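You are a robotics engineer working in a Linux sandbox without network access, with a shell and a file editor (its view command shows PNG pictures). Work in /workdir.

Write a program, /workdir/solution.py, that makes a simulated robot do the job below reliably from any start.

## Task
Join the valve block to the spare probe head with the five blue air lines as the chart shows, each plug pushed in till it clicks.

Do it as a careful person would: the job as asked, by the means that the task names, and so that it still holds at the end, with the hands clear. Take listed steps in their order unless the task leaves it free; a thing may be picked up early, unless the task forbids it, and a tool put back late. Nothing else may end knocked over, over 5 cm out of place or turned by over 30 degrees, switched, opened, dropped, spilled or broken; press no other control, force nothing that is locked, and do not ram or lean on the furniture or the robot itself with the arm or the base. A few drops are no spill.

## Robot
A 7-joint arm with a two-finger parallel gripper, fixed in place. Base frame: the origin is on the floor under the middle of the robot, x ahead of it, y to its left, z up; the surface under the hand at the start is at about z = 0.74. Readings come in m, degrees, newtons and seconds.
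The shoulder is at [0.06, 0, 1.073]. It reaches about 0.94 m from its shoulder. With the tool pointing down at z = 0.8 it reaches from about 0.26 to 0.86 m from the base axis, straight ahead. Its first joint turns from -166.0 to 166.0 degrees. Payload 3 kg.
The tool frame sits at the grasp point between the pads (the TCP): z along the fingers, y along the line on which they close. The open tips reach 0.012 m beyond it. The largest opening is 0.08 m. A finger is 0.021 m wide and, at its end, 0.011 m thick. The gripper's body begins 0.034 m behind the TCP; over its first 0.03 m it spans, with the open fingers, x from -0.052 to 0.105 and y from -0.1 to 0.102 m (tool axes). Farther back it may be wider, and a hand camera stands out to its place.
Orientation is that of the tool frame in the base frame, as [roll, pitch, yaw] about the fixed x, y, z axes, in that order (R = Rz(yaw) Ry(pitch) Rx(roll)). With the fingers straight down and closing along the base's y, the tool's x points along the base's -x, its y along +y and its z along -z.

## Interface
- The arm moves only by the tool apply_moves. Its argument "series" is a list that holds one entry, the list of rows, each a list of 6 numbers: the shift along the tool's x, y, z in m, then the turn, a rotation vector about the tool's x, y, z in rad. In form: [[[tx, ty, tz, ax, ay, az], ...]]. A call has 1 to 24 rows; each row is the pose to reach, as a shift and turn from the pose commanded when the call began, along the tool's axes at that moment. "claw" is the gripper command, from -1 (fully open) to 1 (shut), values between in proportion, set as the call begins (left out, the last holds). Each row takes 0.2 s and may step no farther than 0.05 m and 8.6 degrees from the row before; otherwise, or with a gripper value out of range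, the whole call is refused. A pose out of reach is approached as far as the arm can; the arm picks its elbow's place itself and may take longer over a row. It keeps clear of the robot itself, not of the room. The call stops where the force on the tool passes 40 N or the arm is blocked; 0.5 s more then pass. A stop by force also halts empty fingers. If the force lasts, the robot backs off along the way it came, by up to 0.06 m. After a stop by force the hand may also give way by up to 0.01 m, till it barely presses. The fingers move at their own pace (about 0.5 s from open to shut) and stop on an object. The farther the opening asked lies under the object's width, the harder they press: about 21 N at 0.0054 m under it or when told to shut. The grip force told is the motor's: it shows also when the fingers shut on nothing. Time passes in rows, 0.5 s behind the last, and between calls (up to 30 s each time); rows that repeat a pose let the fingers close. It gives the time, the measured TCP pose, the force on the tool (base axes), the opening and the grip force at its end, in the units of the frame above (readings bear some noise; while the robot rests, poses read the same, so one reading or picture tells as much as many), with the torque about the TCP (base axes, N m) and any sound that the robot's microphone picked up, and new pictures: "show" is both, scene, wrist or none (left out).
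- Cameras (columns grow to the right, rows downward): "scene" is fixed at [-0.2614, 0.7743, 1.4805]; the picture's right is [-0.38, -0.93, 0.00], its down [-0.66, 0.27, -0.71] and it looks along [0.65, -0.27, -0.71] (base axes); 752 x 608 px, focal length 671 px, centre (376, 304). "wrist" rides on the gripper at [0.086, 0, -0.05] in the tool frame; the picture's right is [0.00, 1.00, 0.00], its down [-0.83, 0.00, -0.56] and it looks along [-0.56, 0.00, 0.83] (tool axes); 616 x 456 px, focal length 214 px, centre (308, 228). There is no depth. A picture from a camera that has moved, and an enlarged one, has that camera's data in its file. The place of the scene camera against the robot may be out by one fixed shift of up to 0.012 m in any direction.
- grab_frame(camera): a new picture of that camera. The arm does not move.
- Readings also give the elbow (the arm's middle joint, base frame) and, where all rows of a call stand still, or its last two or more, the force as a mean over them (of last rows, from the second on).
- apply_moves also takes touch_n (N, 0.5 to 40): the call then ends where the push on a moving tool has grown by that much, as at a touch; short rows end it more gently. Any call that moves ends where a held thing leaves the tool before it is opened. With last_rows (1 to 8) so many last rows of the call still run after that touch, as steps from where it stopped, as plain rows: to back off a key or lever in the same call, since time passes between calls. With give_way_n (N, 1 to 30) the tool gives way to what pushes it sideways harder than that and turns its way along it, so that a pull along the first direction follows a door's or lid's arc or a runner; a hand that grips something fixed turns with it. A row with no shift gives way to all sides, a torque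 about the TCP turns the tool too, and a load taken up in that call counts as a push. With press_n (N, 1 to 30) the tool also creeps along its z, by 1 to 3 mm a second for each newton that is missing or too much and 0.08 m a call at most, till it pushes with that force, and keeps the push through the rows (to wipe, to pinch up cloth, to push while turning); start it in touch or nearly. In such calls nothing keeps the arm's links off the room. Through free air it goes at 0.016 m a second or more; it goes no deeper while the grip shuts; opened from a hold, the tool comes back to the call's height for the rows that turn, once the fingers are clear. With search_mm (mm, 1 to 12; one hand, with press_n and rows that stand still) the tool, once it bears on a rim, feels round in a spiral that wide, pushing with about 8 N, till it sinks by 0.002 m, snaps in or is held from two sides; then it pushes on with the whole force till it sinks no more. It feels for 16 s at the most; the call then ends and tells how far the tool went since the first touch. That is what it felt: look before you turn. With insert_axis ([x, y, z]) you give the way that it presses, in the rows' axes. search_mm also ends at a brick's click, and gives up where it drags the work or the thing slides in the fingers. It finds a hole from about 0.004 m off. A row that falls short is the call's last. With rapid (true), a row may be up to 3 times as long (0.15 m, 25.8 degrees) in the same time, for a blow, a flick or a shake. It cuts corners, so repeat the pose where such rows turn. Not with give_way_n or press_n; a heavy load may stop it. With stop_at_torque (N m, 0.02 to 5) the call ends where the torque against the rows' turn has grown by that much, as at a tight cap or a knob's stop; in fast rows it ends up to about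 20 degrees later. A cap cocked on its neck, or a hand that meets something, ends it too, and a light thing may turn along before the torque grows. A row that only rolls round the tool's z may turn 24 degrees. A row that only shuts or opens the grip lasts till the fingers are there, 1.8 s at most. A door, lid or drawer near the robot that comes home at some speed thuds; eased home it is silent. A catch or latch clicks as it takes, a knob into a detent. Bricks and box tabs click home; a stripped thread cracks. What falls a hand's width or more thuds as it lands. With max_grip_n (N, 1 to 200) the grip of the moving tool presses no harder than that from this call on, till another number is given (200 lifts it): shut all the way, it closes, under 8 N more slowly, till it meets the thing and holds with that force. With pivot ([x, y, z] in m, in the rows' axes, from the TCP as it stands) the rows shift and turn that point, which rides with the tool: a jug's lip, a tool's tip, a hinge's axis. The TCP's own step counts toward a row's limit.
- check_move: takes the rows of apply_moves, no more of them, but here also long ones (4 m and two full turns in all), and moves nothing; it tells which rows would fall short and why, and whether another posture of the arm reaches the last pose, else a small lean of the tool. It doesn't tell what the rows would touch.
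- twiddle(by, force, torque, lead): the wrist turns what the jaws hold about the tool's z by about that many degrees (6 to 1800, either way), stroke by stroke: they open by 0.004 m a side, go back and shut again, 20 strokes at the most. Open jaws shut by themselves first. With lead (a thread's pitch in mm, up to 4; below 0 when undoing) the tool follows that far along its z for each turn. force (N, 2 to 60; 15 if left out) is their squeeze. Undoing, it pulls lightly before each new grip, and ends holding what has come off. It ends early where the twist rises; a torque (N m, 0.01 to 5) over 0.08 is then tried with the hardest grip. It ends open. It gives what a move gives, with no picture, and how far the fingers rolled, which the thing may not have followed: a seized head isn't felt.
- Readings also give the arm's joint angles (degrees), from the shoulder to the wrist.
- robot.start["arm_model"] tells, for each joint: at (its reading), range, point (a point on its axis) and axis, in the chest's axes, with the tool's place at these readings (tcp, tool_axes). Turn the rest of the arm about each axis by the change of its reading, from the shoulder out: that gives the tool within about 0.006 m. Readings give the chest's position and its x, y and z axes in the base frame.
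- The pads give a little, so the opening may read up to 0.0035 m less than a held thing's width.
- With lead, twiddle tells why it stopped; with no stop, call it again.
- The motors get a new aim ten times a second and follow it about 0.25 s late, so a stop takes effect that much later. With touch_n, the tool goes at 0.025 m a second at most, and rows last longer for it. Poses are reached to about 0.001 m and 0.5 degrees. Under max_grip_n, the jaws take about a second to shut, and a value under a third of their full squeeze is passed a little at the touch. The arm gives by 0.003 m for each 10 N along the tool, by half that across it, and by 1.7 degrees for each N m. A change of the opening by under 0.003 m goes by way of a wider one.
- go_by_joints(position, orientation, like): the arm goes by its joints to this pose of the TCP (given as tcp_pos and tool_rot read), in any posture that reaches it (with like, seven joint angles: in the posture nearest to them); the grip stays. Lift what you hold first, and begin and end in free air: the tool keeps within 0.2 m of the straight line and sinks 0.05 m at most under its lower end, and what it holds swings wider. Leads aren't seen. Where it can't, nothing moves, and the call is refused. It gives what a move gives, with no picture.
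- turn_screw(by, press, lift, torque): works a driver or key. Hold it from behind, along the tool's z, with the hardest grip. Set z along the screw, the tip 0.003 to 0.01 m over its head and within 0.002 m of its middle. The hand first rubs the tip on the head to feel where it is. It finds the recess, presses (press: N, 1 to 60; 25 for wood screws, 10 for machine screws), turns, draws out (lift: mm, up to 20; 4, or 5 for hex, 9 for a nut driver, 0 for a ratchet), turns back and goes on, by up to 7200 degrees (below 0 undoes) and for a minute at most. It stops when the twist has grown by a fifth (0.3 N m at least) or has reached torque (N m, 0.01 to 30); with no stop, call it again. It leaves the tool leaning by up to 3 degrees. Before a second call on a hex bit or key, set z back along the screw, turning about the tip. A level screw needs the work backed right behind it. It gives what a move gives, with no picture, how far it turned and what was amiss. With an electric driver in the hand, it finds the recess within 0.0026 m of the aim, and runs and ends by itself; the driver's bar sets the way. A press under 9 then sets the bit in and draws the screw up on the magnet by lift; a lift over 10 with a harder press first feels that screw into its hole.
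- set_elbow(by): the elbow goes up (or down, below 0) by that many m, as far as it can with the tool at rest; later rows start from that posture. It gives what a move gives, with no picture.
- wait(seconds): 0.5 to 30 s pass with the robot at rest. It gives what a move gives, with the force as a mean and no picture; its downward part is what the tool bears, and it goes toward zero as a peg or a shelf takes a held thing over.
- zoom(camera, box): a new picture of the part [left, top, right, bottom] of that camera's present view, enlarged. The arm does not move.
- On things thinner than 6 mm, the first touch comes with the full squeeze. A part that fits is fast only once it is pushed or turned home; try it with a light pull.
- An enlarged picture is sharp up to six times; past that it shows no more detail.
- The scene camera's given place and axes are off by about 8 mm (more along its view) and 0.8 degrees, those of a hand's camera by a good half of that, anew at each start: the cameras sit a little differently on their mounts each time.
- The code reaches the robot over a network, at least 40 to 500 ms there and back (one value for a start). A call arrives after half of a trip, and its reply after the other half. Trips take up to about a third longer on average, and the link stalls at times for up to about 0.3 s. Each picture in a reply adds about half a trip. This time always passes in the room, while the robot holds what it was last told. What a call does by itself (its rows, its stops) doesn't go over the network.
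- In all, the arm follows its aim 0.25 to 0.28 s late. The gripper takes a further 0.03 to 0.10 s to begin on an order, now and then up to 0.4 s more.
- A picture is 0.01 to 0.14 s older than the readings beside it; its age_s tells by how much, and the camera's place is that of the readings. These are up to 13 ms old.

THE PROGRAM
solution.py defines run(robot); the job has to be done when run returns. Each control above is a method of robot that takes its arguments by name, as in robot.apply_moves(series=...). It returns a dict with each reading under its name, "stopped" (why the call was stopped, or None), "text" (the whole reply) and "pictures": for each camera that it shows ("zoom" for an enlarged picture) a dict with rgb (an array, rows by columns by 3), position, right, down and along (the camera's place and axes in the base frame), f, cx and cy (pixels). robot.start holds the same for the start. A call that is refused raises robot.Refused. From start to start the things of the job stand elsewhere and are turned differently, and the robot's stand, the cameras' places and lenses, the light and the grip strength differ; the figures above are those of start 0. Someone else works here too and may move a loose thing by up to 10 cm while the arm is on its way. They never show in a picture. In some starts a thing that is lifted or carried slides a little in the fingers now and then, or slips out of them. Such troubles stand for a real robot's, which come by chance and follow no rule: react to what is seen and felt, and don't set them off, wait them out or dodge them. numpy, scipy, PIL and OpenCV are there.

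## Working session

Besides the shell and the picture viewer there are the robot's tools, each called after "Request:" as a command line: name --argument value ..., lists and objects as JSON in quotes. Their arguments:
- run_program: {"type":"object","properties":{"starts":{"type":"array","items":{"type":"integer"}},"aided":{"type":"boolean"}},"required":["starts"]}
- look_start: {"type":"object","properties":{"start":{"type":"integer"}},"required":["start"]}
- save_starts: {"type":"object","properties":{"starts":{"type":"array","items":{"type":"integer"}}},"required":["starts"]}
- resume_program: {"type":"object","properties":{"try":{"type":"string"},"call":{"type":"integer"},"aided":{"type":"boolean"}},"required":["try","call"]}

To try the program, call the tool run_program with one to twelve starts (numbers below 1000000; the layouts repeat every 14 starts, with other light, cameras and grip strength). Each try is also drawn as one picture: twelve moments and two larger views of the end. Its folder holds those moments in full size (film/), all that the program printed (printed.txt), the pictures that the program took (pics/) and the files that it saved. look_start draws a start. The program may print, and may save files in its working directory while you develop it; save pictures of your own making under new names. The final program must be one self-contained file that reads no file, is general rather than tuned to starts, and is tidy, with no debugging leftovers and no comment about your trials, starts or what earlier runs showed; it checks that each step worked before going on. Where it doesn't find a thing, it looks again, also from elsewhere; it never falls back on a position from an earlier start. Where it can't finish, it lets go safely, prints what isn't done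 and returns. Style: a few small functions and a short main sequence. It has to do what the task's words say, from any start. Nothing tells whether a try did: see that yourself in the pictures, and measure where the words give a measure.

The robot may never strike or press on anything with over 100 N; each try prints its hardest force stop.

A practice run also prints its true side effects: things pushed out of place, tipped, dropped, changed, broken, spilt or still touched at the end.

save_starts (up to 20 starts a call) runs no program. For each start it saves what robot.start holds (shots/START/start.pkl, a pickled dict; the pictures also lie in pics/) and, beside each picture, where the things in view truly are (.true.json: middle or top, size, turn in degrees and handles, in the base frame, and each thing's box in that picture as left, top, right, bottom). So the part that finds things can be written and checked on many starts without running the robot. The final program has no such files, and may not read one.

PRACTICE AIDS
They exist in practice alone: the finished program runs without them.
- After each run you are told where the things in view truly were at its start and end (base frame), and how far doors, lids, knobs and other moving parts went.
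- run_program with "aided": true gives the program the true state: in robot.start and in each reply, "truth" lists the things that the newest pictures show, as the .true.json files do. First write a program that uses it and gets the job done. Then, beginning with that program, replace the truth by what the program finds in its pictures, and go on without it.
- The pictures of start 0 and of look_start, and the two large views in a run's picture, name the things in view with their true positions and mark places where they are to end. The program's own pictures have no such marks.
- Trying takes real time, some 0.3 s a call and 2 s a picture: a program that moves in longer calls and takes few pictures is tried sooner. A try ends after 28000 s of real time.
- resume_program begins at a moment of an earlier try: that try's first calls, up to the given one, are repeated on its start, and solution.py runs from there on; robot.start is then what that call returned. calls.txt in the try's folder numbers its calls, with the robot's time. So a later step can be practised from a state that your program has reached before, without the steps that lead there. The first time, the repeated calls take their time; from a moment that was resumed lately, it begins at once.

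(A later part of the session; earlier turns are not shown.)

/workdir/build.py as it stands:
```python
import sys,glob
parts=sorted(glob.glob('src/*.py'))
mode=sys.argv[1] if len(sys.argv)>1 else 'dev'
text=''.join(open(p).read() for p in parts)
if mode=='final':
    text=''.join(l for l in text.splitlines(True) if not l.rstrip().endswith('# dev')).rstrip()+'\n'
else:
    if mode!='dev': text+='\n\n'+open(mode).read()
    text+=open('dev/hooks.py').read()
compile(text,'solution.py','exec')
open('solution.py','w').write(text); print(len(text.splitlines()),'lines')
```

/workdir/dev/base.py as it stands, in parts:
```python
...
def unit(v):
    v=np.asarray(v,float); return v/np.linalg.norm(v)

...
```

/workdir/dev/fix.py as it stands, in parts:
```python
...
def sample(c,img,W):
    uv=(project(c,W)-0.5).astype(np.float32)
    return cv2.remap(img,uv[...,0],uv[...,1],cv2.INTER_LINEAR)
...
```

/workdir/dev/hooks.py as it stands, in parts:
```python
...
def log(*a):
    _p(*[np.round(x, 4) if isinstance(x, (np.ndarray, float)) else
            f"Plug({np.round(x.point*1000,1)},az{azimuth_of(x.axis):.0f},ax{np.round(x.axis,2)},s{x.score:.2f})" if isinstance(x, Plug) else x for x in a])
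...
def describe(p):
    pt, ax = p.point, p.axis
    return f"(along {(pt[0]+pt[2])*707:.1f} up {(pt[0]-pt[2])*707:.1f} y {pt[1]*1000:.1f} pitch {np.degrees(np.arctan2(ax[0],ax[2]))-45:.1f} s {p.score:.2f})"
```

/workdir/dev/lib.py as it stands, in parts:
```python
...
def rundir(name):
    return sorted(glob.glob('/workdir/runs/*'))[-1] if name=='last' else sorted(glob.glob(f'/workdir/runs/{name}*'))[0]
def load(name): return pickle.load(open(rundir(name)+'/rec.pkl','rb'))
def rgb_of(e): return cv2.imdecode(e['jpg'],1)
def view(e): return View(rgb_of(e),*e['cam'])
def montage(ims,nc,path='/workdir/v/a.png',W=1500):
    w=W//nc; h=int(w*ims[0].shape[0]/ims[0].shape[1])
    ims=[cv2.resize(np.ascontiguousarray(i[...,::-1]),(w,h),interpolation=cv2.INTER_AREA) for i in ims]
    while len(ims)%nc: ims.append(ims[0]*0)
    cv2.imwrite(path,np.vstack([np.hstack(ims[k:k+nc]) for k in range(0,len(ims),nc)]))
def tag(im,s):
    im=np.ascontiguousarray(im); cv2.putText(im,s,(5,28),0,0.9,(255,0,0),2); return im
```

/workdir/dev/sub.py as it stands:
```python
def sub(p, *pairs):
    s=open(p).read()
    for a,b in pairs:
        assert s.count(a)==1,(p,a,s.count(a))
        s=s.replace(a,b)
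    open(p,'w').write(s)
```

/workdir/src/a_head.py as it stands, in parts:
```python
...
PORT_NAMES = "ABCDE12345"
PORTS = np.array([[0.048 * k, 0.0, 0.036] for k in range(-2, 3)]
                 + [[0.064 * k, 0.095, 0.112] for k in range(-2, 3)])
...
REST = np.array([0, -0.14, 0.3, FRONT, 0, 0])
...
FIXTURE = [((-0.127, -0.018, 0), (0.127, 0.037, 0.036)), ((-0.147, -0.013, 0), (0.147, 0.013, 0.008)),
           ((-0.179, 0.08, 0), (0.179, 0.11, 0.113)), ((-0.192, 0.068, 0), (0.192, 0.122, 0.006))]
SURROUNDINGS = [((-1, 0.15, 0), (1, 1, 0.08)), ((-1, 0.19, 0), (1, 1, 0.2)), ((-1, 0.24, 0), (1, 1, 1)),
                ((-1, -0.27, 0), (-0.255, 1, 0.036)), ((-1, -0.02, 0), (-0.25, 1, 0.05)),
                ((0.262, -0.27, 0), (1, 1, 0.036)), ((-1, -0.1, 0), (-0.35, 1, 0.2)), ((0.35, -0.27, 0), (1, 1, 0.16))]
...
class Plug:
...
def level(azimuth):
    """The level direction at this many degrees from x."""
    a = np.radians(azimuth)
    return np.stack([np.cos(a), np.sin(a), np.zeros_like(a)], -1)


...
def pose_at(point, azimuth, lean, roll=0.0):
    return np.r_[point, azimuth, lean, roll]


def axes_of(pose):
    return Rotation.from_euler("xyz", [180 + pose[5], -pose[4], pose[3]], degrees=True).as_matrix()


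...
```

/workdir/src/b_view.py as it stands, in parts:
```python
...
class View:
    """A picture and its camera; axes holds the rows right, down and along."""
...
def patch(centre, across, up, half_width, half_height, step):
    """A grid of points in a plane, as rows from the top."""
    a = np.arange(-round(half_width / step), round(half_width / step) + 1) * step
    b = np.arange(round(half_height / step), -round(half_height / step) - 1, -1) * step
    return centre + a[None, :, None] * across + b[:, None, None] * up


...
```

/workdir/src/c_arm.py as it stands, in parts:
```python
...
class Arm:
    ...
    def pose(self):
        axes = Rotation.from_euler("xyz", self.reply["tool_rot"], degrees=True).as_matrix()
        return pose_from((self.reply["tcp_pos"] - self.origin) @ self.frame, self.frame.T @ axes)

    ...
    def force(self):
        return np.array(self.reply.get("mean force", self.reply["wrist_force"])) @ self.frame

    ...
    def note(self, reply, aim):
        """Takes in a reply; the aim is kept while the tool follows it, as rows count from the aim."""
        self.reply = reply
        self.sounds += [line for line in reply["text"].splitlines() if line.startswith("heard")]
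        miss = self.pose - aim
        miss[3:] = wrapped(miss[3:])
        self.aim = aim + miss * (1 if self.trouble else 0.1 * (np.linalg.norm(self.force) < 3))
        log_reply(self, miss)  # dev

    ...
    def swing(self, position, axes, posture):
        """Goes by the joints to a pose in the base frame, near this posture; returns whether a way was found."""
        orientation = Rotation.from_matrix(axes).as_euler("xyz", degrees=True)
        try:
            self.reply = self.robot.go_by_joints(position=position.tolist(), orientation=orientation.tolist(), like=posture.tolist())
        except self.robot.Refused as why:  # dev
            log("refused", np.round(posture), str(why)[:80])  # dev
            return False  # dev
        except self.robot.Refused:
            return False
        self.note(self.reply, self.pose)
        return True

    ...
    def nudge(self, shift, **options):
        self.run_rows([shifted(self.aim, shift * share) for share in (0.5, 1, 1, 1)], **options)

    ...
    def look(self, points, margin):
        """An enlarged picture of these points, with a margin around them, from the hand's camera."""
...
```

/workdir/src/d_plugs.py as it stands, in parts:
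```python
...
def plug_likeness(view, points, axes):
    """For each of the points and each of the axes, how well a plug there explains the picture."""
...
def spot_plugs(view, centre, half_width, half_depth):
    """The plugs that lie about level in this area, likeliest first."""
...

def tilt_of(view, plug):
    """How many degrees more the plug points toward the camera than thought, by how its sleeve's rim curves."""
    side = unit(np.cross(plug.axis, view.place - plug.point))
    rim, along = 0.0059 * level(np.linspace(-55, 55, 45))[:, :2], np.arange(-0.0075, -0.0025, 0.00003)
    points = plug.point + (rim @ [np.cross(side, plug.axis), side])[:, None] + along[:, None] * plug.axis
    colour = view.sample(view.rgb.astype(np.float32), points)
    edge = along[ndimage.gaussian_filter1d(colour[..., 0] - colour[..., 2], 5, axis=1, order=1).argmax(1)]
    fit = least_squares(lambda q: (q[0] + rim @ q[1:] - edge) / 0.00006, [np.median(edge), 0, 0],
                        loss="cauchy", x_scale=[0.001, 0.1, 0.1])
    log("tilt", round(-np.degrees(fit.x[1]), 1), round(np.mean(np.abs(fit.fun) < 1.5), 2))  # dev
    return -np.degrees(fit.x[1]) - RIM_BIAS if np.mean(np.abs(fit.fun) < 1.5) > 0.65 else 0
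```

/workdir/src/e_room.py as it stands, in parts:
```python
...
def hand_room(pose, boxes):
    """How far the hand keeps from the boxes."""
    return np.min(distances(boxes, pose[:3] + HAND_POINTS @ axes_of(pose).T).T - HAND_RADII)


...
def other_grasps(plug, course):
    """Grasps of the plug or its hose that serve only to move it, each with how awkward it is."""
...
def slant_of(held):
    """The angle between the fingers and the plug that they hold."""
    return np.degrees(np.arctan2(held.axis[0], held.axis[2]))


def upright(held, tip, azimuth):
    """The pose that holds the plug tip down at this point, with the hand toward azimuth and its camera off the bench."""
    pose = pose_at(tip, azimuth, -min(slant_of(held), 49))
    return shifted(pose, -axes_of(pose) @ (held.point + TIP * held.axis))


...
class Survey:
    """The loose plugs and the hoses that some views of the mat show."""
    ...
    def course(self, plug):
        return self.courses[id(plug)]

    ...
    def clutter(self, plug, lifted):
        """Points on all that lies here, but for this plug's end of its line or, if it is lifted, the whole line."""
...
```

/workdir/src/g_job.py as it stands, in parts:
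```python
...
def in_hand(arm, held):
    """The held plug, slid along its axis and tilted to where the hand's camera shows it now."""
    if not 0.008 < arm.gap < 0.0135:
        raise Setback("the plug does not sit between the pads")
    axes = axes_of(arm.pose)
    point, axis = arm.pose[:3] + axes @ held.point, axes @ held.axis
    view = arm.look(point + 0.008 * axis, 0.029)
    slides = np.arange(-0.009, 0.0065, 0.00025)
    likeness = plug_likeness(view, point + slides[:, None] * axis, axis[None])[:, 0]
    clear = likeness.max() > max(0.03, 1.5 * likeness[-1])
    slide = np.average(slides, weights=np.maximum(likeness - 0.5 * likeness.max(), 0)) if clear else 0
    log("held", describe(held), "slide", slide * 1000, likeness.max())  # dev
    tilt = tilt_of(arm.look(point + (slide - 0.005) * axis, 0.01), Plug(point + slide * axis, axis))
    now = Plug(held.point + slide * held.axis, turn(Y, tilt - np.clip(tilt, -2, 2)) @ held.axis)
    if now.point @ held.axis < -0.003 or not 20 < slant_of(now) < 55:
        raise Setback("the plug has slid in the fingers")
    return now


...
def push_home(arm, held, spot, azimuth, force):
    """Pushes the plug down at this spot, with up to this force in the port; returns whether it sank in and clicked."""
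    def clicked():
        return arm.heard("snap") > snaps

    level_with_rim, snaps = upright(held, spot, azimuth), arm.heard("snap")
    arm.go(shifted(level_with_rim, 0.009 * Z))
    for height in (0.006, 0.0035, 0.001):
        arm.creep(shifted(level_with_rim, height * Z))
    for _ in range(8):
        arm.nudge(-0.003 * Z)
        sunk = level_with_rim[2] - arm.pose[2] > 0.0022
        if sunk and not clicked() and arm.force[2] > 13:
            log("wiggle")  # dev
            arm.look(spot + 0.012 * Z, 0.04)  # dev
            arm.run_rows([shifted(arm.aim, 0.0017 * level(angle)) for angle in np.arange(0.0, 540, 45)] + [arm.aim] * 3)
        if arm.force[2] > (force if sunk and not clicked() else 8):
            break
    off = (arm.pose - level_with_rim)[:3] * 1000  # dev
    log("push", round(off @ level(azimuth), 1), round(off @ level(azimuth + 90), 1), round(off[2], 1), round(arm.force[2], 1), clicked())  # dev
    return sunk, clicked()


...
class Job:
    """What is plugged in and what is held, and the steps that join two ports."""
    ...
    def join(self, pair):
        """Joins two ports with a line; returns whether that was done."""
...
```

View /workdir/v/a.png

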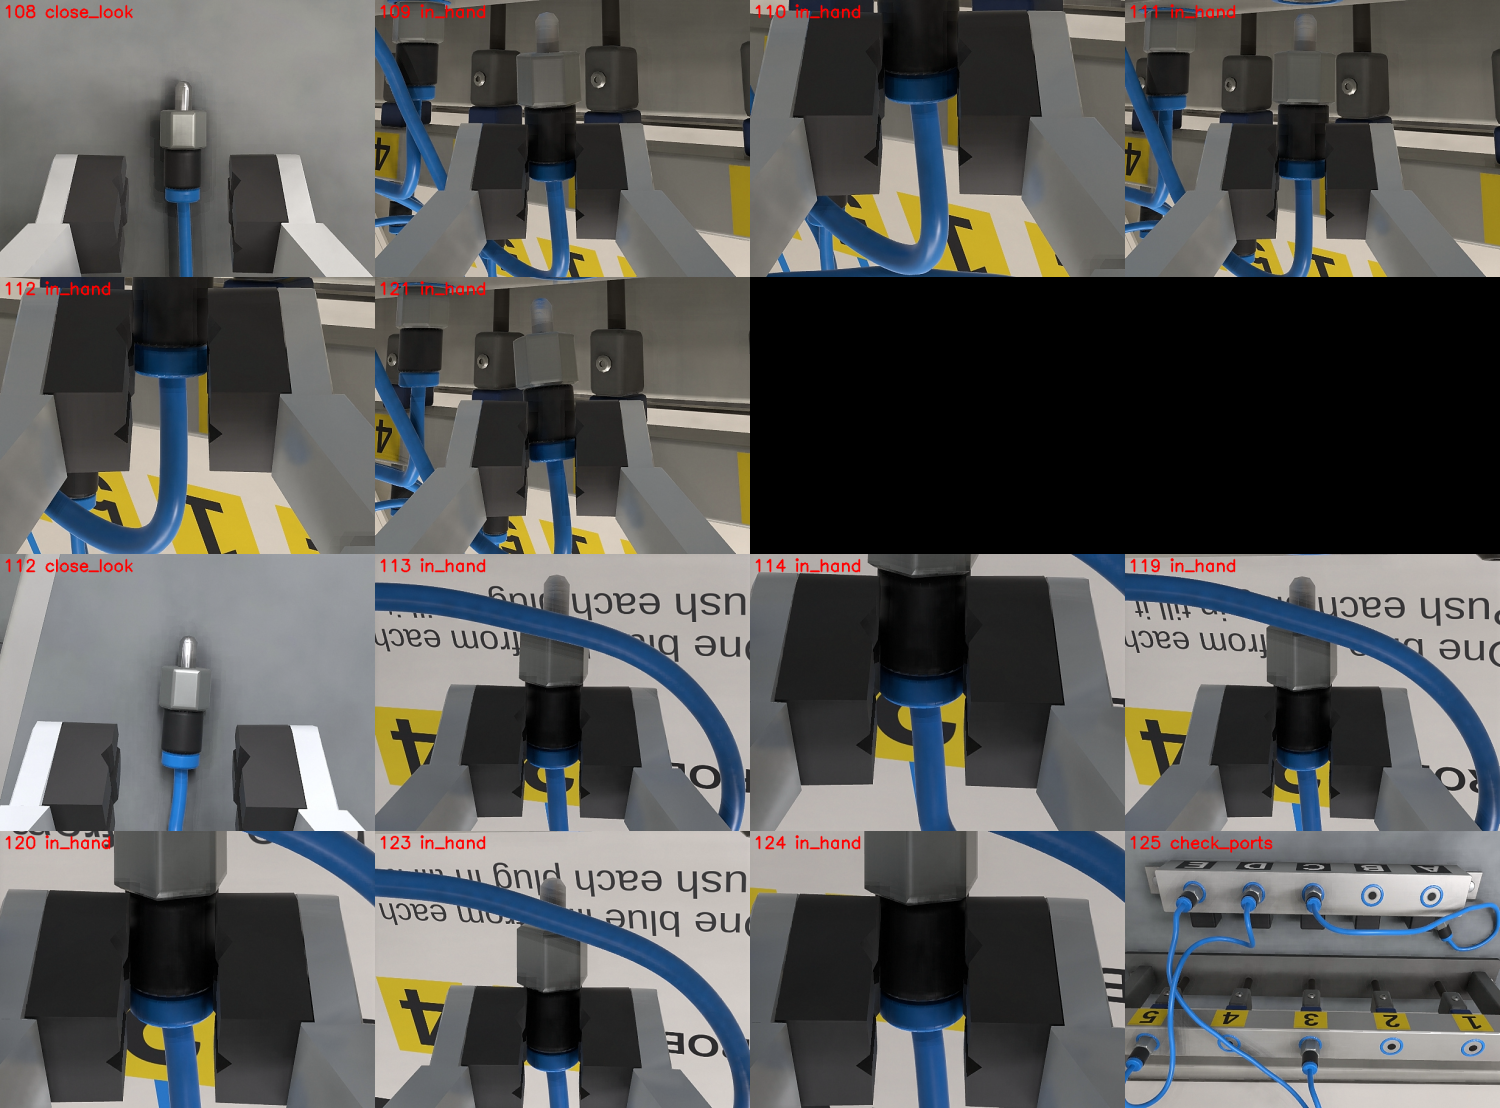

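```bash
cd /workdir && cat dev/lib.py && cat > /tmp/t51.py <<'E'
exec(open('/workdir/dev/lib.py').read())
import re,glob,pickle
out=[]
slides=np.arange(-0.009,0.0165,0.00025)
for d in sorted(glob.glob('runs/03[5689]_start*')):
    name=d[5:]; R=load(name); L=open(d+'/log.txt').read().splitlines()
    for i,l in enumerate(L):
        if l.startswith('held'):
            k=int(L[i-1].split()[1]); e=R[k]
            m=re.match(r'held \(along (\S+) up (\S+) y \S+ pitch (\S+) .*slide (\S+)',l)
            al,up,pi,sl=map(float,m.groups())
            held=Plug(np.array([(al+up)/1414,0,(al-up)/1414]),np.array([np.sin(np.radians(45+pi)),0,np.cos(np.radians(45+pi))]))
            axes=axes_of(e['pose']); p,a=e['pose'][:3]+axes@held.point,axes@held.axis
            v=View(rgb_of(e),*e['cam'])
            lk=plug_likeness(v,p+slides[:,None]*a,a[None])[:,0]
            nxt=next((x for x in L[i:] if x.startswith(('push','SETBACK'))),'')
            out.append((name,k,al,up,sl,lk,nxt,e['gap']))
pickle.dump(out,open('/tmp/lk.pkl','wb'))
for name,k,al,up,sl,lk,nxt,gap in out:
    new=np.average(slides,weights=np.maximum(lk-0.5*lk.max(),1e-12))*1000
    if abs(new-sl)>0.5 or lk.max()<0.1: print(name,k,al,up,'old',round(sl,1),'new',round(new,1),'max',round(lk.max(),2),round(gap*1000,1),nxt[:32],''.join(str(int(min(9,x/lk.max()*9.9))) for x in lk[::2]))
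print(len(out))
E
python /tmp/t51.py
```

```text
import glob,pickle,sys,time
exec(''.join(open(p).read() for p in sorted(glob.glob('/workdir/src/*.py')))+'\nrun=globals().get("run")\n'+open('/workdir/dev/hooks.py').read())
def rundir(name):
    return sorted(glob.glob('/workdir/runs/*'))[-1] if name=='last' else sorted(glob.glob(f'/workdir/runs/{name}*'))[0]
def load(name): return pickle.load(open(rundir(name)+'/rec.pkl','rb'))
def rgb_of(e): return cv2.imdecode(e['jpg'],1)
def view(e): return View(rgb_of(e),*e['cam'])
def montage(ims,nc,path='/workdir/v/a.png',W=1500):
    w=W//nc; h=int(w*ims[0].shape[0]/ims[0].shape[1])
    ims=[cv2.resize(np.ascontiguousarray(i[...,::-1]),(w,h),interpolation=cv2.INTER_AREA) for i in ims]
    while len(ims)%nc: ims.append(ims[0]*0)
    cv2.imwrite(path,np.vstack([np.hstack(ims[k:k+nc]) for k in range(0,len(ims),nc)]))
def tag(im,s):
    im=np.ascontiguousarray(im); cv2.putText(im,s,(5,28),0,0.9,(255,0,0),2); return im
035_start60 35 3.3 -11.4 old 0.0 new 5.8 max 0.34 10.4 push -0.3 0.3 -9.8 9.5 True 000000000000000000000024444469974000000000000000000
035_start60 67 2.8 -10.8 old -0.4 new -0.4 max 0.08 10.6 push 0.4 0.4 -9.7 9.0 True 000000000000007999998000000000000000000000000000000
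035_start65 59 2.7 -11.3 old 0.0 new 9.7 max 0.73 10.6 push -0.3 0.1 -9.2 11.2 True 000000000000000000000000000122222357899870000000000
036_start95 34 3.8 -11.6 old -0.6 new -0.6 max 0.09 10.0 push 0.1 0.1 -10.0 9.0 True 000000000000028999999000000000000000000000000000000
036_start95 121 4.1 -11.2 old -0.2 new -0.2 max 0.08 10.3 push -0.1 0.1 -8.8 9.8 True 000000000000006999999600000000000000000000000000000
038_start86 62 1.6 -11.8 old 0.8 new 0.8 max 0.08 10.3 push -0.2 -0.2 -9.3 9.4 True 000000000000000019999996000000000000000000000000000
039_start60 60 2.2 -10.6 old 1.2 new 1.2 max 0.09 10.4 push 0.1 0.7 -9.3 9.5 True 000000000000000006779987000000000000000000000000000
039_start61 106 2.9 -11.5 old -0.8 new -0.9 max 0.09 10.4 push 0.9 0.1 -8.4 14.7 False 000000000000089899995000000000000000000000000000000
039_start64 113 1.4 -10.9 old 0.0 new 5.3 max 0.17 10.4 push -0.4 -0.4 3.4 9.9 False 000000000000000000000000038778971000000000000000000
039_start64 115 1.4 -10.9 old 0.0 new 5.0 max 0.17 10.4 push -1.2 -0.4 -0.4 9.2 False 000000000000000000000000058899940000000000000000000
039_start64 117 1.4 -10.9 old 0.0 new 4.8 max 0.19 10.4 push -1.5 -0.7 3.3 10.8 False 000000000000000000000000398889830000000000000000000
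039_start68 109 2.2 -11.4 old 0.0 new 7.1 max 0.43 10.2 push 1.3 -0.3 1.2 9.2 False 000000000000000000000000000006899997000000000000000
039_start68 111 2.2 -11.4 old 0.0 new 7.2 max 0.58 10.2 push -0.1 -1.4 5.3 20.1 False 000000000000000000000000000008888889500000000000000
039_start68 113 2.2 -11.4 old 0.0 new 6.9 max 0.59 10.2 push 0.2 -0.4 0.8 11.1 False 000000000000000000000000000028888887000000000000000
039_start68 115 2.2 -11.4 old 0.0 new 7.4 max 0.6 10.2 push 0.9 -2.8 5.1 22.0 False 000000000000000000000000000007888889900000000000000
039_start68 117 2.2 -11.4 old 0.0 new 6.6 max 0.48 10.2 push 0.4 -1.8 4.2 18.3 False 000000000000000000000000000089999990000000000000000
039_start68 119 2.2 -11.4 old 0.0 new 6.4 max 0.42 10.2 push 0.1 -1.0 4.2 18.6 False 000000000000000000000000000188999950000000000000000
039_start68 121 2.2 -11.4 old 0.0 new 6.0 max 0.37 10.2 push 0.2 -0.9 -0.3 10.8 False 000000000000000000000000002999999800000000000000000
396
```

```bash
cd /workdir && cat > /tmp/t52.py <<'E'
exec(open('/workdir/dev/lib.py').read())
sel=[('035_start60',35),('035_start65',59),('035_start60',67),('036_start95',34),('039_start68',109),('039_start64',113),('036_start79',None),('036_start74',None)]
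ims=[]
for n,k in sel:
    R=load(n)
    if k is None:
        import re
        L=open(rundir(n)+'/log.txt').read().splitlines()
        k=max(((float(l.split()[-2]),int(L[i-1].split()[1])) for i,l in enumerate(L) if l.startswith('held')))[1]
    ims.append(tag(rgb_of(R[k]),f'{n} {k}'))
montage(ims,4)
E
python /tmp/t52.py
```

```text
(no output)
```

View /workdir/v/a.png

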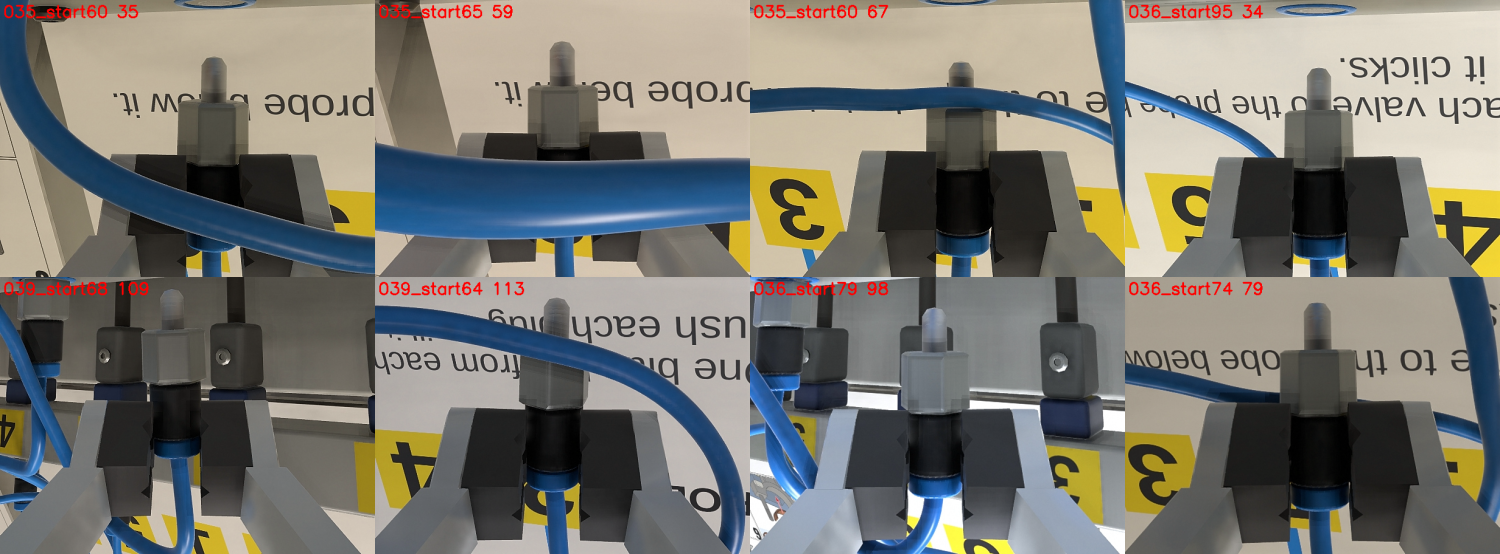

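```bash
cd /workdir && python - <<'E'
exec(open('dev/sub.py').read())
sub('src/g_job.py',("""    view = arm.look(point + 0.008 * axis, 0.029)
    slides = np.arange(-0.009, 0.0065, 0.00025)
    likeness = plug_likeness(view, point + slides[:, None] * axis, axis[None])[:, 0]
    clear = likeness.max() > max(0.03, 1.5 * likeness[-1])
    slide = np.average(slides, weights=np.maximum(likeness - 0.5 * likeness.max(), 0)) if clear else 0
    log("held", describe(held), "slide", slide * 1000, likeness.max())  # dev
""","""    slide = slide_of(arm.look(point + 0.008 * axis, 0.029), Plug(point, axis))
    log("held", describe(held), "slide", slide * 1000, 0)  # dev
"""),("if now.point @ held.axis < -0.003 or not 20 < slant_of(now) < 55:","if not (-0.003 < now.point @ held.axis < 0.008 and 20 < slant_of(now) < 55):"))
sub('src/d_plugs.py',('''def tilt_of(view, plug):''','''def slide_of(view, plug):
    """How much farther along its axis the held plug is than thought; 0 if a hose hides it."""
    slides = np.arange(-0.009, 0.013, 0.00025)
    points = plug.point + slides[:, None] * plug.axis
    likeness = plug_likeness(view, points, plug.axis[None])[:, 0]
    pads = points[:, None] - 0.007 * plug.axis + [[-0.009], [0.009]] * unit(np.cross(plug.axis, view.place - plug.point))
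    if likeness.max() < 0.03 or view.sample(view.blue, pads).max(0).min() > 0.5:
        return 0
    return np.average(slides, weights=np.maximum(likeness - 0.5 * likeness.max(), 0))


def tilt_of(view, plug):'''))
E
cat > /tmp/t51.py <<'E'
exec(open('/workdir/dev/lib.py').read())
import re,glob,pickle
n=0
for d in sorted(glob.glob('runs/03[345689]_start*')):
    name=d[5:]; R=load(name); L=open(d+'/log.txt').read().splitlines()
    for i,l in enumerate(L):
        if l.startswith('held') and 'slide' in l and L[i-1].startswith('  <pic'):
            k=int(L[i-1].split()[1]); e=R[k]
            m=re.match(r'held \(along (\S+) up (\S+) y \S+ pitch (\S+) .*slide (\S+)',l)
            al,up,pi,sl=map(float,m.groups())
            held=Plug(np.array([(al+up)/1414,0,(al-up)/1414]),np.array([np.sin(np.radians(45+pi)),0,np.cos(np.radians(45+pi))]))
            axes=axes_of(e['pose']); p,a=e['pose'][:3]+axes@held.point,axes@held.axis
            new=slide_of(View(rgb_of(e),*e['cam']),Plug(p,a))*1000; n+=1
            nxt=next((x for x in L[i:] if x.startswith(('push','SETBACK'))),'')
            if abs(new-sl)>0.5 or new==0 or al+new>6: print(name,k,al,up,'old',round(sl,1),'new',round(new,1),nxt[:34])
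print(n)
E
python /tmp/t51.py
```

```text
Traceback (most recent call last):
  File "/tmp/t51.py", line 5, in <module>
    name=d[5:]; R=load(name); L=open(d+'/log.txt').read().splitlines()
                  ~~~~^^^^^^
  File "<string>", line 5, in load
FileNotFoundError: [Errno 2] No such file or directory: '/workdir/runs/033_start40/rec.pkl'
```

```bash
cd /workdir && sed -i "s#for d in sorted(glob.glob('runs/03\[345689\]_start\*')):#for d in [p[:-8] for p in sorted(glob.glob('runs/03[345689]_start*/rec.pkl'))]:#" /tmp/t51.py && python /tmp/t51.py; ls runs/*/rec.pkl | wc -l
```

```text
035_start60 35 3.3 -11.4 old 0.0 new 0 push -0.3 0.3 -9.8 9.5 True
035_start65 59 2.7 -11.3 old 0.0 new 0 push -0.3 0.1 -9.2 11.2 True
035_start67 89 2.9 -12.0 old 0.4 new 0 push -0.2 -0.3 -10.4 9.7 True
035_start69 57 2.8 -10.9 old 0.4 new 0 push 0.1 -0.6 -9.3 9.0 True
035_start69 79 4.2 -9.6 old 2.3 new 2.4 push 0.7 -0.5 -1.1 9.8 False
035_start69 80 6.5 -9.6 old -0.1 new -0.1 push 0.1 -0.0 -1.1 10.2 False
035_start69 81 6.4 -9.6 old 0.0 new 0.1 push 0.4 0.9 -1.0 9.2 False
035_start69 82 6.5 -9.6 old -0.1 new -0.2 push 0.1 0.4 -8.1 13.8 False
036_start95 108 1.2 -11.4 old 5.2 new 5.2 push -0.1 -0.3 -11.2 12.6 True
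038_start86 28 4.5 -9.8 old 2.0 new 1.9 push 0.1 -0.1 -10.5 8.7 True
039_start60 150 4.1 -11.3 old 2.5 new 2.6 push 0.1 0.0 -10.6 13.2 True
039_start62 63 2.8 -10.0 old 3.2 new 3.2 push 0.6 0.3 -1.1 10.3 False
039_start62 88 5.0 -9.1 old 2.9 new 2.8 push 0.5 -0.1 -9.2 8.9 True
039_start64 96 5.6 -7.8 old 0.8 new 0.8 push -0.8 -0.6 -9.4 9.2 True
039_start64 113 1.4 -10.9 old 0.0 new 5.3 push -0.4 -0.4 3.4 9.9 False
039_start64 115 1.4 -10.9 old 0.0 new 5.0 push -1.2 -0.4 -0.4 9.2 False
039_start64 117 1.4 -10.9 old 0.0 new 4.8 push -1.5 -0.7 3.3 10.8 False
039_start64 121 5.9 -10.9 old 0.5 new 0.5 push -0.7 0.8 -1.5 9.7 False
039_start64 123 6.4 -10.8 old -0.1 new -0.1 push 1.4 -2.2 -9.9 12.3 True
039_start68 54 2.1 -10.8 old -0.4 new 0 push 0.6 -0.1 -9.9 9.4 True
039_start68 109 2.2 -11.4 old 0.0 new 7.1 push 1.3 -0.3 1.2 9.2 False
039_start68 111 2.2 -11.4 old 0.0 new 7.2 push -0.1 -1.4 5.3 20.1 False
039_start68 113 2.2 -11.4 old 0.0 new 6.9 push 0.2 -0.4 0.8 11.1 False
039_start68 115 2.2 -11.4 old 0.0 new 7.4 push 0.9 -2.8 5.1 22.0 False
039_start68 117 2.2 -11.4 old 0.0 new 6.6 push 0.4 -1.8 4.2 18.3 False
039_start68 119 2.2 -11.4 old 0.0 new 6.4 push 0.1 -1.0 4.2 18.6 False
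039_start68 121 2.2 -11.4 old 0.0 new 6.0 push 0.2 -0.9 -0.3 10.8 False
396
100
```

```bash
cd /workdir && cat > dev/e13.py <<'E'
def depth(arm, tag):
    r = arm.robot.grab_frame(camera="scene")
    t = r.get("truth") or []
    if isinstance(t, dict): t = t.get("things", [])
    out = []
    for x in t:
        if x.get("name") == "air line plug":
            p = (np.array(x["centre"]) - arm.origin) @ arm.frame
            k = np.linalg.norm(PORTS + 0.009 * Z - p, axis=1).argmin()
            if np.linalg.norm(PORTS[k] + 0.009 * Z - p) < 0.015:
                out.append(f"{PORT_NAMES[k]}:{x['centre'][2] * 1000 - 749 - PORTS[k][2] * 1000:.1f}")
                if not SHOWN: SHOWN.append(1); log("TRUTH", x)
    log("DEPTH", tag, "z", round(arm.pose[2] * 1000, 1), "F", round(arm.force[2], 1), *sorted(out))
SHOWN = []
_push_home = push_home
def push_home(arm, held, spot, azimuth, force):
    sunk, clicked = _push_home(arm, held, spot, azimuth, force)
    if clicked:
        depth(arm, "click")
        for _ in range(4):
            if arm.force[2] > 16: break
            arm.nudge(-0.002 * Z); depth(arm, "more")
    return sunk, clicked
_insert = insert
def insert(arm, *a):
    _insert(arm, *a); depth(arm, "left")
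_check = Job.check_ports
def check_ports(self):
    _check(self); depth(self.arm, "check")
Job.check_ports = check_ports
E
python build.py dev/e13.py
```

```text
1289 lines
```

Request:
run_program --starts '[61]' --aided true

```text
start 61: the program ran to its end; ended at 823 s after 526 calls; force stops 0; side effects: none; picture: runs/040_start61/film.png
truly, at the start (base frame, m): blue air line middle [0.066, 0.501, 0.743]; air line plug middle [-0.037, 0.633, 0.746], turned 132.0 degrees; air line plug middle [0.156, 0.361, 0.746], turned 124.0 degrees; blue air line middle [0.133, 0.407, 0.744]; air line plug middle [0.024, 0.535, 0.747], turned -12.0 degrees; air line plug middle [0.242, 0.279, 0.746], turned 88.0 degrees; blue air line middle [0.132, 0.48, 0.743]; air line plug middle [0.01, 0.598, 0.746], turned 133.0 degrees; air line plug middle [0.249, 0.359, 0.746], turned 123.0 degrees; blue air line middle [0.192, 0.467, 0.743]; air line plug middle [0.069, 0.583, 0.746], turned 134.0 degrees; air line plug middle [0.31, 0.347, 0.746], turned 128.0 degrees; blue air line middle [0.248, 0.521, 0.743]; air line plug middle [0.116, 0.627, 0.746], turned 143.0 degrees; air line plug middle [0.38, 0.415, 0.746], turned 143.0 degrees; spring retainer middle [-0.109, 0.618, 0.757], turned -45.0 degrees
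truly, at the end (base frame, m): blue air line middle [0.325, 0.583, 0.89]; air line plug middle [0.386, 0.554, 0.862], turned 89.0 degrees; air line plug middle [0.263, 0.543, 0.785], turned -171.0 degrees; blue air line middle [0.315, 0.611, 0.864]; air line plug middle [0.296, 0.645, 0.861], turned 86.0 degrees; air line plug middle [0.297, 0.51, 0.785], turned -155.0 degrees; blue air line middle [0.238, 0.641, 0.87]; air line plug middle [0.228, 0.577, 0.786], turned 5.0 degrees; air line plug middle [0.205, 0.735, 0.861], turned -91.0 degrees; blue air line middle [0.268, 0.629, 0.897]; air line plug middle [0.341, 0.599, 0.861], turned 93.0 degrees; air line plug middle [0.195, 0.611, 0.785], turned -170.0 degrees; blue air line middle [0.197, 0.705, 0.888]; air line plug middle [0.251, 0.69, 0.861], turned 103.0 degrees; air line plug middle [0.161, 0.645, 0.785], turned -166.0 degrees; spring retainer middle [-0.109, 0.618, 0.757], turned -45.0 degrees
All five lines are joined.
real time 881
```

```bash
cd /workdir && python build.py final; grep -h "^DEPTH\|^TRUTH\|^push\|^sweep" $(ls -d runs/04*_start61 | tail -1)/log.txt | cut -c1-260
```

```text
1187 lines
push -0.1 0.4 -9.6 8.8 True
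TRUTH {'name': 'air line plug', 'centre': [0.297, 0.509, 0.786], 'size': [0.013, 0.015, 0.038], 'yaw': -155.0, 'tilt': 1, 'foot_top_z': [0.767, 0.805]}
DEPTH click z 58.2 F 8.8 E:1.0
DEPTH more z 57.7 F 14.5 E:0.0
DEPTH more z 57.6 F 19.8 E:0.0
DEPTH left z 177.5 F 0.0 E:0.0
push -0.5 -0.0 -9.6 8.9 True
DEPTH click z 135.4 F 8.9 3:1.0 E:0.0
DEPTH more z 134.7 F 11.4 3:0.0 E:0.0
DEPTH more z 134.7 F 13.9 3:0.0 E:0.0
DEPTH more z 134.6 F 18.6 3:0.0 E:0.0
DEPTH left z 253.5 F -0.2 3:0.0 E:0.0
DEPTH check z 276.0 F 0.1 3:0.0 E:0.0
push 0.2 0.0 -8.6 8.9 True
DEPTH click z 58.8 F 8.9 3:0.0 D:2.0 E:0.0
DEPTH more z 57.8 F 8.9 3:0.0 D:0.0 E:0.0
DEPTH more z 57.7 F 14.5 3:0.0 D:0.0 E:0.0
DEPTH more z 57.5 F 19.1 3:0.0 D:0.0 E:0.0
DEPTH left z 177.0 F -0.6 3:0.0 D:0.0 E:0.0
push 0.1 0.3 -10.4 13.2 True
DEPTH click z 133.7 F 13.2 3:0.0 5:1.0 D:0.0 E:0.0
DEPTH more z 133.7 F 18.9 3:0.0 5:1.0 D:0.0 E:0.0
DEPTH left z 254.3 F 0.5 3:0.0 5:1.0 D:0.0 E:0.0
DEPTH check z 275.8 F -0.2 3:0.0 5:1.0 D:0.0 E:0.0
push -0.1 0.5 -9.8 9.5 True
DEPTH click z 57.5 F 9.5 3:0.0 5:1.0 C:1.0 D:0.0 E:0.0
DEPTH more z 57.5 F 17.1 3:0.0 5:1.0 C:0.0 D:0.0 E:0.0
DEPTH left z 177.0 F 0.3 3:0.0 5:1.0 C:1.0 D:0.0 E:0.0
push -0.2 0.2 -10.9 11.3 True
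DEPTH click z 134.5 F 11.3 1:0.0 3:0.0 5:1.0 C:1.0 D:0.0 E:0.0
DEPTH more z 134.3 F 15.9 1:0.0 3:0.0 5:1.0 C:1.0 D:0.0 E:0.0
DEPTH more z 134.2 F 17.4 1:0.0 3:0.0 5:1.0 C:1.0 D:0.0 E:0.0
DEPTH left z 254.9 F 0.2 1:0.0 3:0.0 5:1.0 C:1.0 D:0.0 E:0.0
DEPTH check z 275.0 F -0.1 1:0.0 3:0.0 5:1.0 C:1.0 D:0.0 E:0.0
push -0.3 0.2 -10.4 10.1 True
DEPTH click z 57.8 F 10.1 1:0.0 3:0.0 5:1.0 B:0.0 C:1.0 D:0.0 E:0.0
DEPTH more z 57.8 F 13.0 1:0.0 3:0.0 5:1.0 B:0.0 C:1.0 D:0.0 E:0.0
DEPTH more z 57.6 F 18.2 1:0.0 3:0.0 5:1.0 B:0.0 C:1.0 D:0.0 E:0.0
DEPTH left z 178.1 F 0.5 1:0.0 3:0.0 5:1.0 B:0.0 C:1.0 D:0.0 E:0.0
push 0.1 0.2 -9.8 9.0 True
DEPTH click z 134.8 F 9.0 1:0.0 3:0.0 4:1.0 5:1.0 B:0.0 C:1.0 D:0.0 E:0.0
DEPTH more z 133.5 F 11.3 1:0.0 3:0.0 4:0.0 5:1.0 B:0.0 C:1.0 D:0.0 E:0.0
DEPTH more z 133.4 F 15.1 1:0.0 3:0.0 4:0.0 5:1.0 B:0.0 C:1.0 D:0.0 E:0.0
DEPTH more z 133.4 F 19.8 1:0.0 3:0.0 4:0.0 5:1.0 B:0.0 C:1.0 D:0.0 E:0.0
DEPTH left z 253.6 F 0.0 1:0.0 3:0.0 4:0.0 5:1.0 B:0.0 C:1.0 D:0.0 E:0.0
DEPTH check z 277.8 F 0.8 1:0.0 3:0.0 4:0.0 5:1.0 B:0.0 C:1.0 D:0.0 E:0.0
push -0.1 -0.0 -10.7 8.6 True
DEPTH click z 58.1 F 8.6 1:0.0 3:0.0 4:0.0 5:1.0 A:1.0 B:0.0 C:1.0 D:0.0 E:0.0
DEPTH more z 57.8 F 11.0 1:0.0 3:0.0 4:0.0 5:1.0 A:0.0 B:0.0 C:1.0 D:0.0 E:0.0
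DEPTH more z 57.8 F 17.6 1:0.0 3:0.0 4:0.0 5:1.0 A:0.0 B:0.0 C:1.0 D:0.0 E:0.0
DEPTH left z 177.2 F 1.0 1:0.0 3:0.0 4:0.0 5:1.0 A:0.0 B:0.0 C:1.0 D:0.0 E:0.0
push -0.0 0.2 -12.0 10.6 True
DEPTH click z 132.1 F 10.6 1:0.0 2:0.0 3:0.0 4:0.0 5:1.0 A:0.0 B:0.0 C:1.0 D:0.0 E:0.0
DEPTH more z 132.0 F 13.6 1:0.0 2:0.0 3:0.0 4:0.0 5:1.0 A:0.0 B:0.0 C:1.0 D:0.0 E:0.0
DEPTH more z 131.8 F 17.4 1:0.0 2:0.0 3:0.0 4:0.0 5:1.0 A:0.0 B:0.0 C:1.0 D:0.0 E:0.0
DEPTH left z 253.9 F 1.0 1:0.0 2:0.0 3:0.0 4:0.0 5:1.0 A:0.0 B:0.0 C:1.0 D:0.0 E:0.0
DEPTH check z 275.2 F -0.1 1:0.0 2:0.0 3:0.0 4:0.0 5:1.0 A:0.0 B:0.0 C:1.0 D:0.0 E:0.0
```

```bash
cd /workdir && python - <<'E'
exec(open('dev/sub.py').read())
sub('src/g_job.py',("if arm.force[2] > (force if sunk and not clicked() else 8):","if arm.force[2] > (force if sunk or clicked() else 8):"),
('"""Pushes the plug down at this spot, with up to this force in the port; returns whether it sank in and clicked."""','"""Pushes the plug down at this spot, with this force once it is in the port; returns whether it sank in and clicked."""'))
E
python build.py final; python -m pyflakes solution.py 2>&1 | head; python - <<'E'
import re,ast
s=open('/workdir/solution.py').read(); t=ast.parse(s)
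names=[n.name for n in ast.walk(t) if isinstance(n,(ast.FunctionDef,ast.ClassDef))]
for n in t.body:
    if isinstance(n,ast.Assign):
        for x in ast.walk(n.targets[0]):
            if isinstance(x,ast.Name): names.append(x.id)
print([n for n in names if len(re.findall(r'\b'+n+r'\b',s))<2])
print(max(map(len,s.splitlines())), sum(len(l)>120 for l in s.splitlines()))
print([l for l in s.splitlines() if '#' in l])
E
```

```text
1187 lines
python3.13: No module named pyflakes
['run']
133 14
['# A plug is placed by its grip point, on its axis in the black sleeve.', '# Pieces of its outline: what lies inside, from and to where along the axis, at which radius,', '# from and to which angle off the line of sight, and whether it faces the tip (1), the hose (-1) or aside.', "RIM_BIAS = 2.0  # the sleeve's rounded rim makes a plug look tilted by this much", "# The bearings from a valve at which a line's far end is laid down, and how far its plug then points off them.", '# Where the tip is tried on a port: nearer to the hand, and aside.', '# Boxes by two corners: the fixture and what stands around the mat.', "# The hand in the tool's axes, as boxes and how far each is padded: body, camera, wrist and fingers.", '# ---------------------------------------------------------------- pictures', '# ---------------------------------------------------------------- the fixture', '# ---------------------------------------------------------------- the chart', '# ---------------------------------------------------------------- the arm', '# ---------------------------------------------------------------- plugs', '# ---------------------------------------------------------------- room for the hand', '# ---------------------------------------------------------------- what lies on the mat', '#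 ---------------------------------------------------------------- getting ready', '# ---------------------------------------------------------------- handling a plug', '    # A plug that stands on its tip gives way to the hand; it is expected half way down.', '    if direct and arm.gap > 0.0113:  # the pads touch the nut', '# ---------------------------------------------------------------- the job']
```

```bash
cd /workdir && awk 'length>120 && !/# dev$/ {print FILENAME": "$0}' src/*.py
```

```text
src/c_arm.py:             self.reply = self.robot.go_by_joints(position=position.tolist(), orientation=orientation.tolist(), like=posture.tolist())
src/d_plugs.py:     pads = points[:, None] - 0.007 * plug.axis + [[-0.009], [0.009]] * unit(np.cross(plug.axis, view.place - plug.point))
src/e_room.py:     for (point, axis, cost), flip, yaw, lean, roll in product(spots, (0, 180), (0, -20, 20), (0, -20, 15, 30), (0, -12, 12)):
src/e_room.py:     """The pose that holds the plug tip down at this point, with the hand toward azimuth and its camera off the bench."""
src/e_room.py:         collar = patch(plug.point - 0.006 * plug.axis, plug.axis, np.cross(Z, plug.axis), 0.006, 0.003, 0.003).reshape(-1, 3)
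src/g_job.py:         seen.append([found for found in spot_plugs(views[-1], plug.point, 0.018, 0.018) if found.axis @ plug.axis > 0.7])
src/g_job.py:     """Pushes the plug down at this spot, with this force once it is in the port; returns whether it sank in and clicked."""
src/g_job.py:         return FIXTURE + [(self.ports[k] - [0.008, 0.008, 0], self.ports[k] + [0.008, 0.008, 0.04]) for k in self.filled]
src/g_job.py:             return [self.arm.look(patch(np.array([x, y, 0]), X, Y, 0.15, 0.075, 0.075).reshape(-1, 3), 0.015) for x in (-0.15, 0.15)]
src/g_job.py:         """Lays the held plug on a clear place, pointing away from its anchor; a line that has none is laid along the mat."""
src/g_job.py:         """Picks up a free line: first one that lies on the fixture or at the edge, then one that frees the most room."""
src/g_job.py:         """Raises the held line over its middle, or as near there as the arm reaches, till it hangs free over the mat."""
src/g_job.py:             new = all(np.linalg.norm(plug.point - old.point) > 0.012 or plug.axis @ old.axis < 0.8 for old in self.before.plugs)
src/g_job.py:             ready = [pose_at(between, azimuth, 25), upright(self.held, port + 0.06 * Z + 0.05 * level(azimuth), azimuth)]
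```

```bash
cd /workdir && python - <<'E'
exec(open('dev/sub.py').read())
sub('src/c_arm.py',("""        orientation = Rotation.from_matrix(axes).as_euler("xyz", degrees=True)
        try:
            self.reply = self.robot.go_by_joints(position=position.tolist(), orientation=orientation.tolist(), like=posture.tolist())
""","""        orientation = Rotation.from_matrix(axes).as_euler("xyz", degrees=True).tolist()
        try:
            self.reply = self.robot.go_by_joints(position=list(position), orientation=orientation, like=list(posture))
""".replace("self.reply = self.robot.go_by_joints(position=list(position), orientation=orientation, like=list(posture))","reply = self.robot.go_by_joints(position=position.tolist(), orientation=orientation, like=posture.tolist())")),
("        self.note(self.reply, self.pose)\n","        self.reply = reply\n        self.note(reply, self.pose)\n"))
sub('src/d_plugs.py',("""    pads = points[:, None] - 0.007 * plug.axis + [[-0.009], [0.009]] * unit(np.cross(plug.axis, view.place - plug.point))
""","""    side = unit(np.cross(plug.axis, view.place - plug.point))
    pads = points[:, None] - 0.007 * plug.axis + [[-0.009], [0.009]] * side
"""))
sub('src/e_room.py',("""    for (point, axis, cost), flip, yaw, lean, roll in product(spots, (0, 180), (0, -20, 20), (0, -20, 15, 30), (0, -12, 12)):
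""","""    turns = product((0, 180), (0, -20, 20), (0, -20, 15, 30), (0, -12, 12))
    for (point, axis, cost), (flip, yaw, lean, roll) in product(spots, turns):
"""),
('"""The pose that holds the plug tip down at this point, with the hand toward azimuth and its camera off the bench."""','"""The pose that holds the plug tip down at this point, the hand toward azimuth and its camera off the bench."""'),
("""        collar = patch(plug.point - 0.006 * plug.axis, plug.axis, np.cross(Z, plug.axis), 0.006, 0.003, 0.003).reshape(-1, 3)
        gone = np.vstack([collar, course if lifted else course[:18]])
""","""        collar = patch(plug.point - 0.006 * plug.axis, plug.axis, np.cross(Z, plug.axis), 0.006, 0.003, 0.003)
        gone = np.vstack([*collar, course if lifted else course[:18]])
"""))
sub('src/g_job.py',("""        seen.append([found for found in spot_plugs(views[-1], plug.point, 0.018, 0.018) if found.axis @ plug.axis > 0.7])
""","""        seen.append([near for near in spot_plugs(views[-1], plug.point, 0.018, 0.018) if near.axis @ plug.axis > 0.7])
"""),
('"""Pushes the plug down at this spot, with this force once it is in the port; returns whether it sank in and clicked."""','"""Pushes the plug down at this spot, with this force once it is in; returns whether it sank in and clicked."""'),
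("""        return FIXTURE + [(self.ports[k] - [0.008, 0.008, 0], self.ports[k] + [0.008, 0.008, 0.04]) for k in self.filled]
""","""        return FIXTURE + [self.ports[k] + STANDING_PLUG for k in self.filled]
"""),
("""            return [self.arm.look(patch(np.array([x, y, 0]), X, Y, 0.15, 0.075, 0.075).reshape(-1, 3), 0.015) for x in (-0.15, 0.15)]
""","""            areas = (patch(np.array([x, y, 0]), X, Y, 0.15, 0.075, 0.075) for x in (-0.15, 0.15))
            return [self.arm.look(area.reshape(-1, 3), 0.015) for area in areas]
"""),
('"""Lays the held plug on a clear place, pointing away from its anchor; a line that has none is laid along the mat."""','"""Lays the held plug on a clear place, pointing away from its anchor; a line with none goes along the mat."""'),
('"""Picks up a free line: first one that lies on the fixture or at the edge, then one that frees the most room."""','"""Picks up a free line: first one on the fixture or at the edge, then the one that frees the most room."""'),
('"""Raises the held line over its middle, or as near there as the arm reaches, till it hangs free over the mat."""','"""Raises the held line over its middle, or as near there as the arm reaches, till it hangs free."""'),
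("""            new = all(np.linalg.norm(plug.point - old.point) > 0.012 or plug.axis @ old.axis < 0.8 for old in self.before.plugs)
""","""            new = all(np.linalg.norm(plug.point - old.point) > 0.012 or plug.axis @ old.axis < 0.8
                      for old in self.before.plugs)
"""),
("""            ready = [pose_at(between, azimuth, 25), upright(self.held, port + 0.06 * Z + 0.05 * level(azimuth), azimuth)]
""","""            before = upright(self.held, port + 0.06 * Z + 0.05 * level(azimuth), azimuth)
            ready = [pose_at(between, azimuth, 25), before]
"""))
sub('src/a_head.py',("# Boxes by two corners: the fixture and what stands around the mat.\n","# Boxes by two corners: a plug over its port, the fixture and what stands around the mat.\nSTANDING_PLUG = np.array([(-0.008, -0.008, 0), (0.008, 0.008, 0.04)])\n"))
E
awk 'length>120 && !/# dev$/ {print FILENAME": "$0}' src/*.py; sed -n '/def swing(/,/return True/p' src/c_arm.py; python build.py; python - <<'E'
exec(open('/workdir/dev/lib.py').read())
print(hand_room(REST, FIXTURE+[PORTS[0]+STANDING_PLUG]+SURROUNDINGS))
R=load('039_start60'); vs=[view(e) for e in R if e['label']=='halves'][:4]
m=Survey(vs,FIXTURE+[PORTS[0]+STANDING_PLUG]); print(m.clutter(m.plugs[0],True).shape, len(list(other_grasps(m.plugs[0],m.course(m.plugs[0])))))
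E
```

```text
    def swing(self, position, axes, posture):
        """Goes by the joints to a pose in the base frame, near this posture; returns whether a way was found."""
        orientation = Rotation.from_matrix(axes).as_euler("xyz", degrees=True).tolist()
        try:
            reply = self.robot.go_by_joints(position=position.tolist(), orientation=orientation, like=posture.tolist())
        except self.robot.Refused as why:  # dev
            log("refused", np.round(posture), str(why)[:80])  # dev
            return False  # dev
        except self.robot.Refused:
            return False
        self.reply = reply
        self.note(reply, self.pose)
        return True
1264 lines
0.2520917491708128
survey Plug([104.  -85.    6.3],az0,ax[1. 0. 0.],s1.00) Plug([ 128.  -229.     6.3],az0,ax[1. 0. 0.],s0.98) Plug([ 165.  -186.     6.3],az0,ax[1. 0. 0.],s0.98) Plug([ 180.  -111.     6.3],az0,ax[1. 0. 0.],s0.97) Plug([-138.  -117.     6.3],az180,ax[-1.  0.  0.],s0.96) Plug([ 143.  -148.     6.3],az0,ax[1. 0. 0.],s0.95) Plug([-153.  -196.     6.3],az180,ax[-1.  0.  0.],s0.95) Plug([-192.  -228.     6.3],az180,ax[-1.  0.  0.],s0.91) Plug([-213.  -117.     6.3],az-170,ax[-0.98 -0.17  0.  ],s0.85) Plug([-176.  -154.     6.3],az-170,ax[-0.98 -0.17  0.  ],s0.83)
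(1876, 3) 360
```

```bash
cd /workdir && python - <<'E'
exec(open('dev/sub.py').read())
sub('src/c_arm.py',("""        orientation = Rotation.from_matrix(axes).as_euler("xyz", degrees=True).tolist()
        try:
            reply = self.robot.go_by_joints(position=position.tolist(), orientation=orientation, like=posture.tolist())
        except self.robot.Refused as why:  # dev
            log("refused", np.round(posture), str(why)[:80])  # dev
            return False  # dev
""","""        orientation, like = Rotation.from_matrix(axes).as_euler("xyz", degrees=True).tolist(), posture.tolist()
        try:
            self.reply = self.robot.go_by_joints(position=position.tolist(), orientation=orientation, like=like)
"""),("        self.reply = reply\n        self.note(reply, self.pose)\n","        self.note(self.reply, self.pose)\n"))
E
python build.py
```

```text
1260 lines
```

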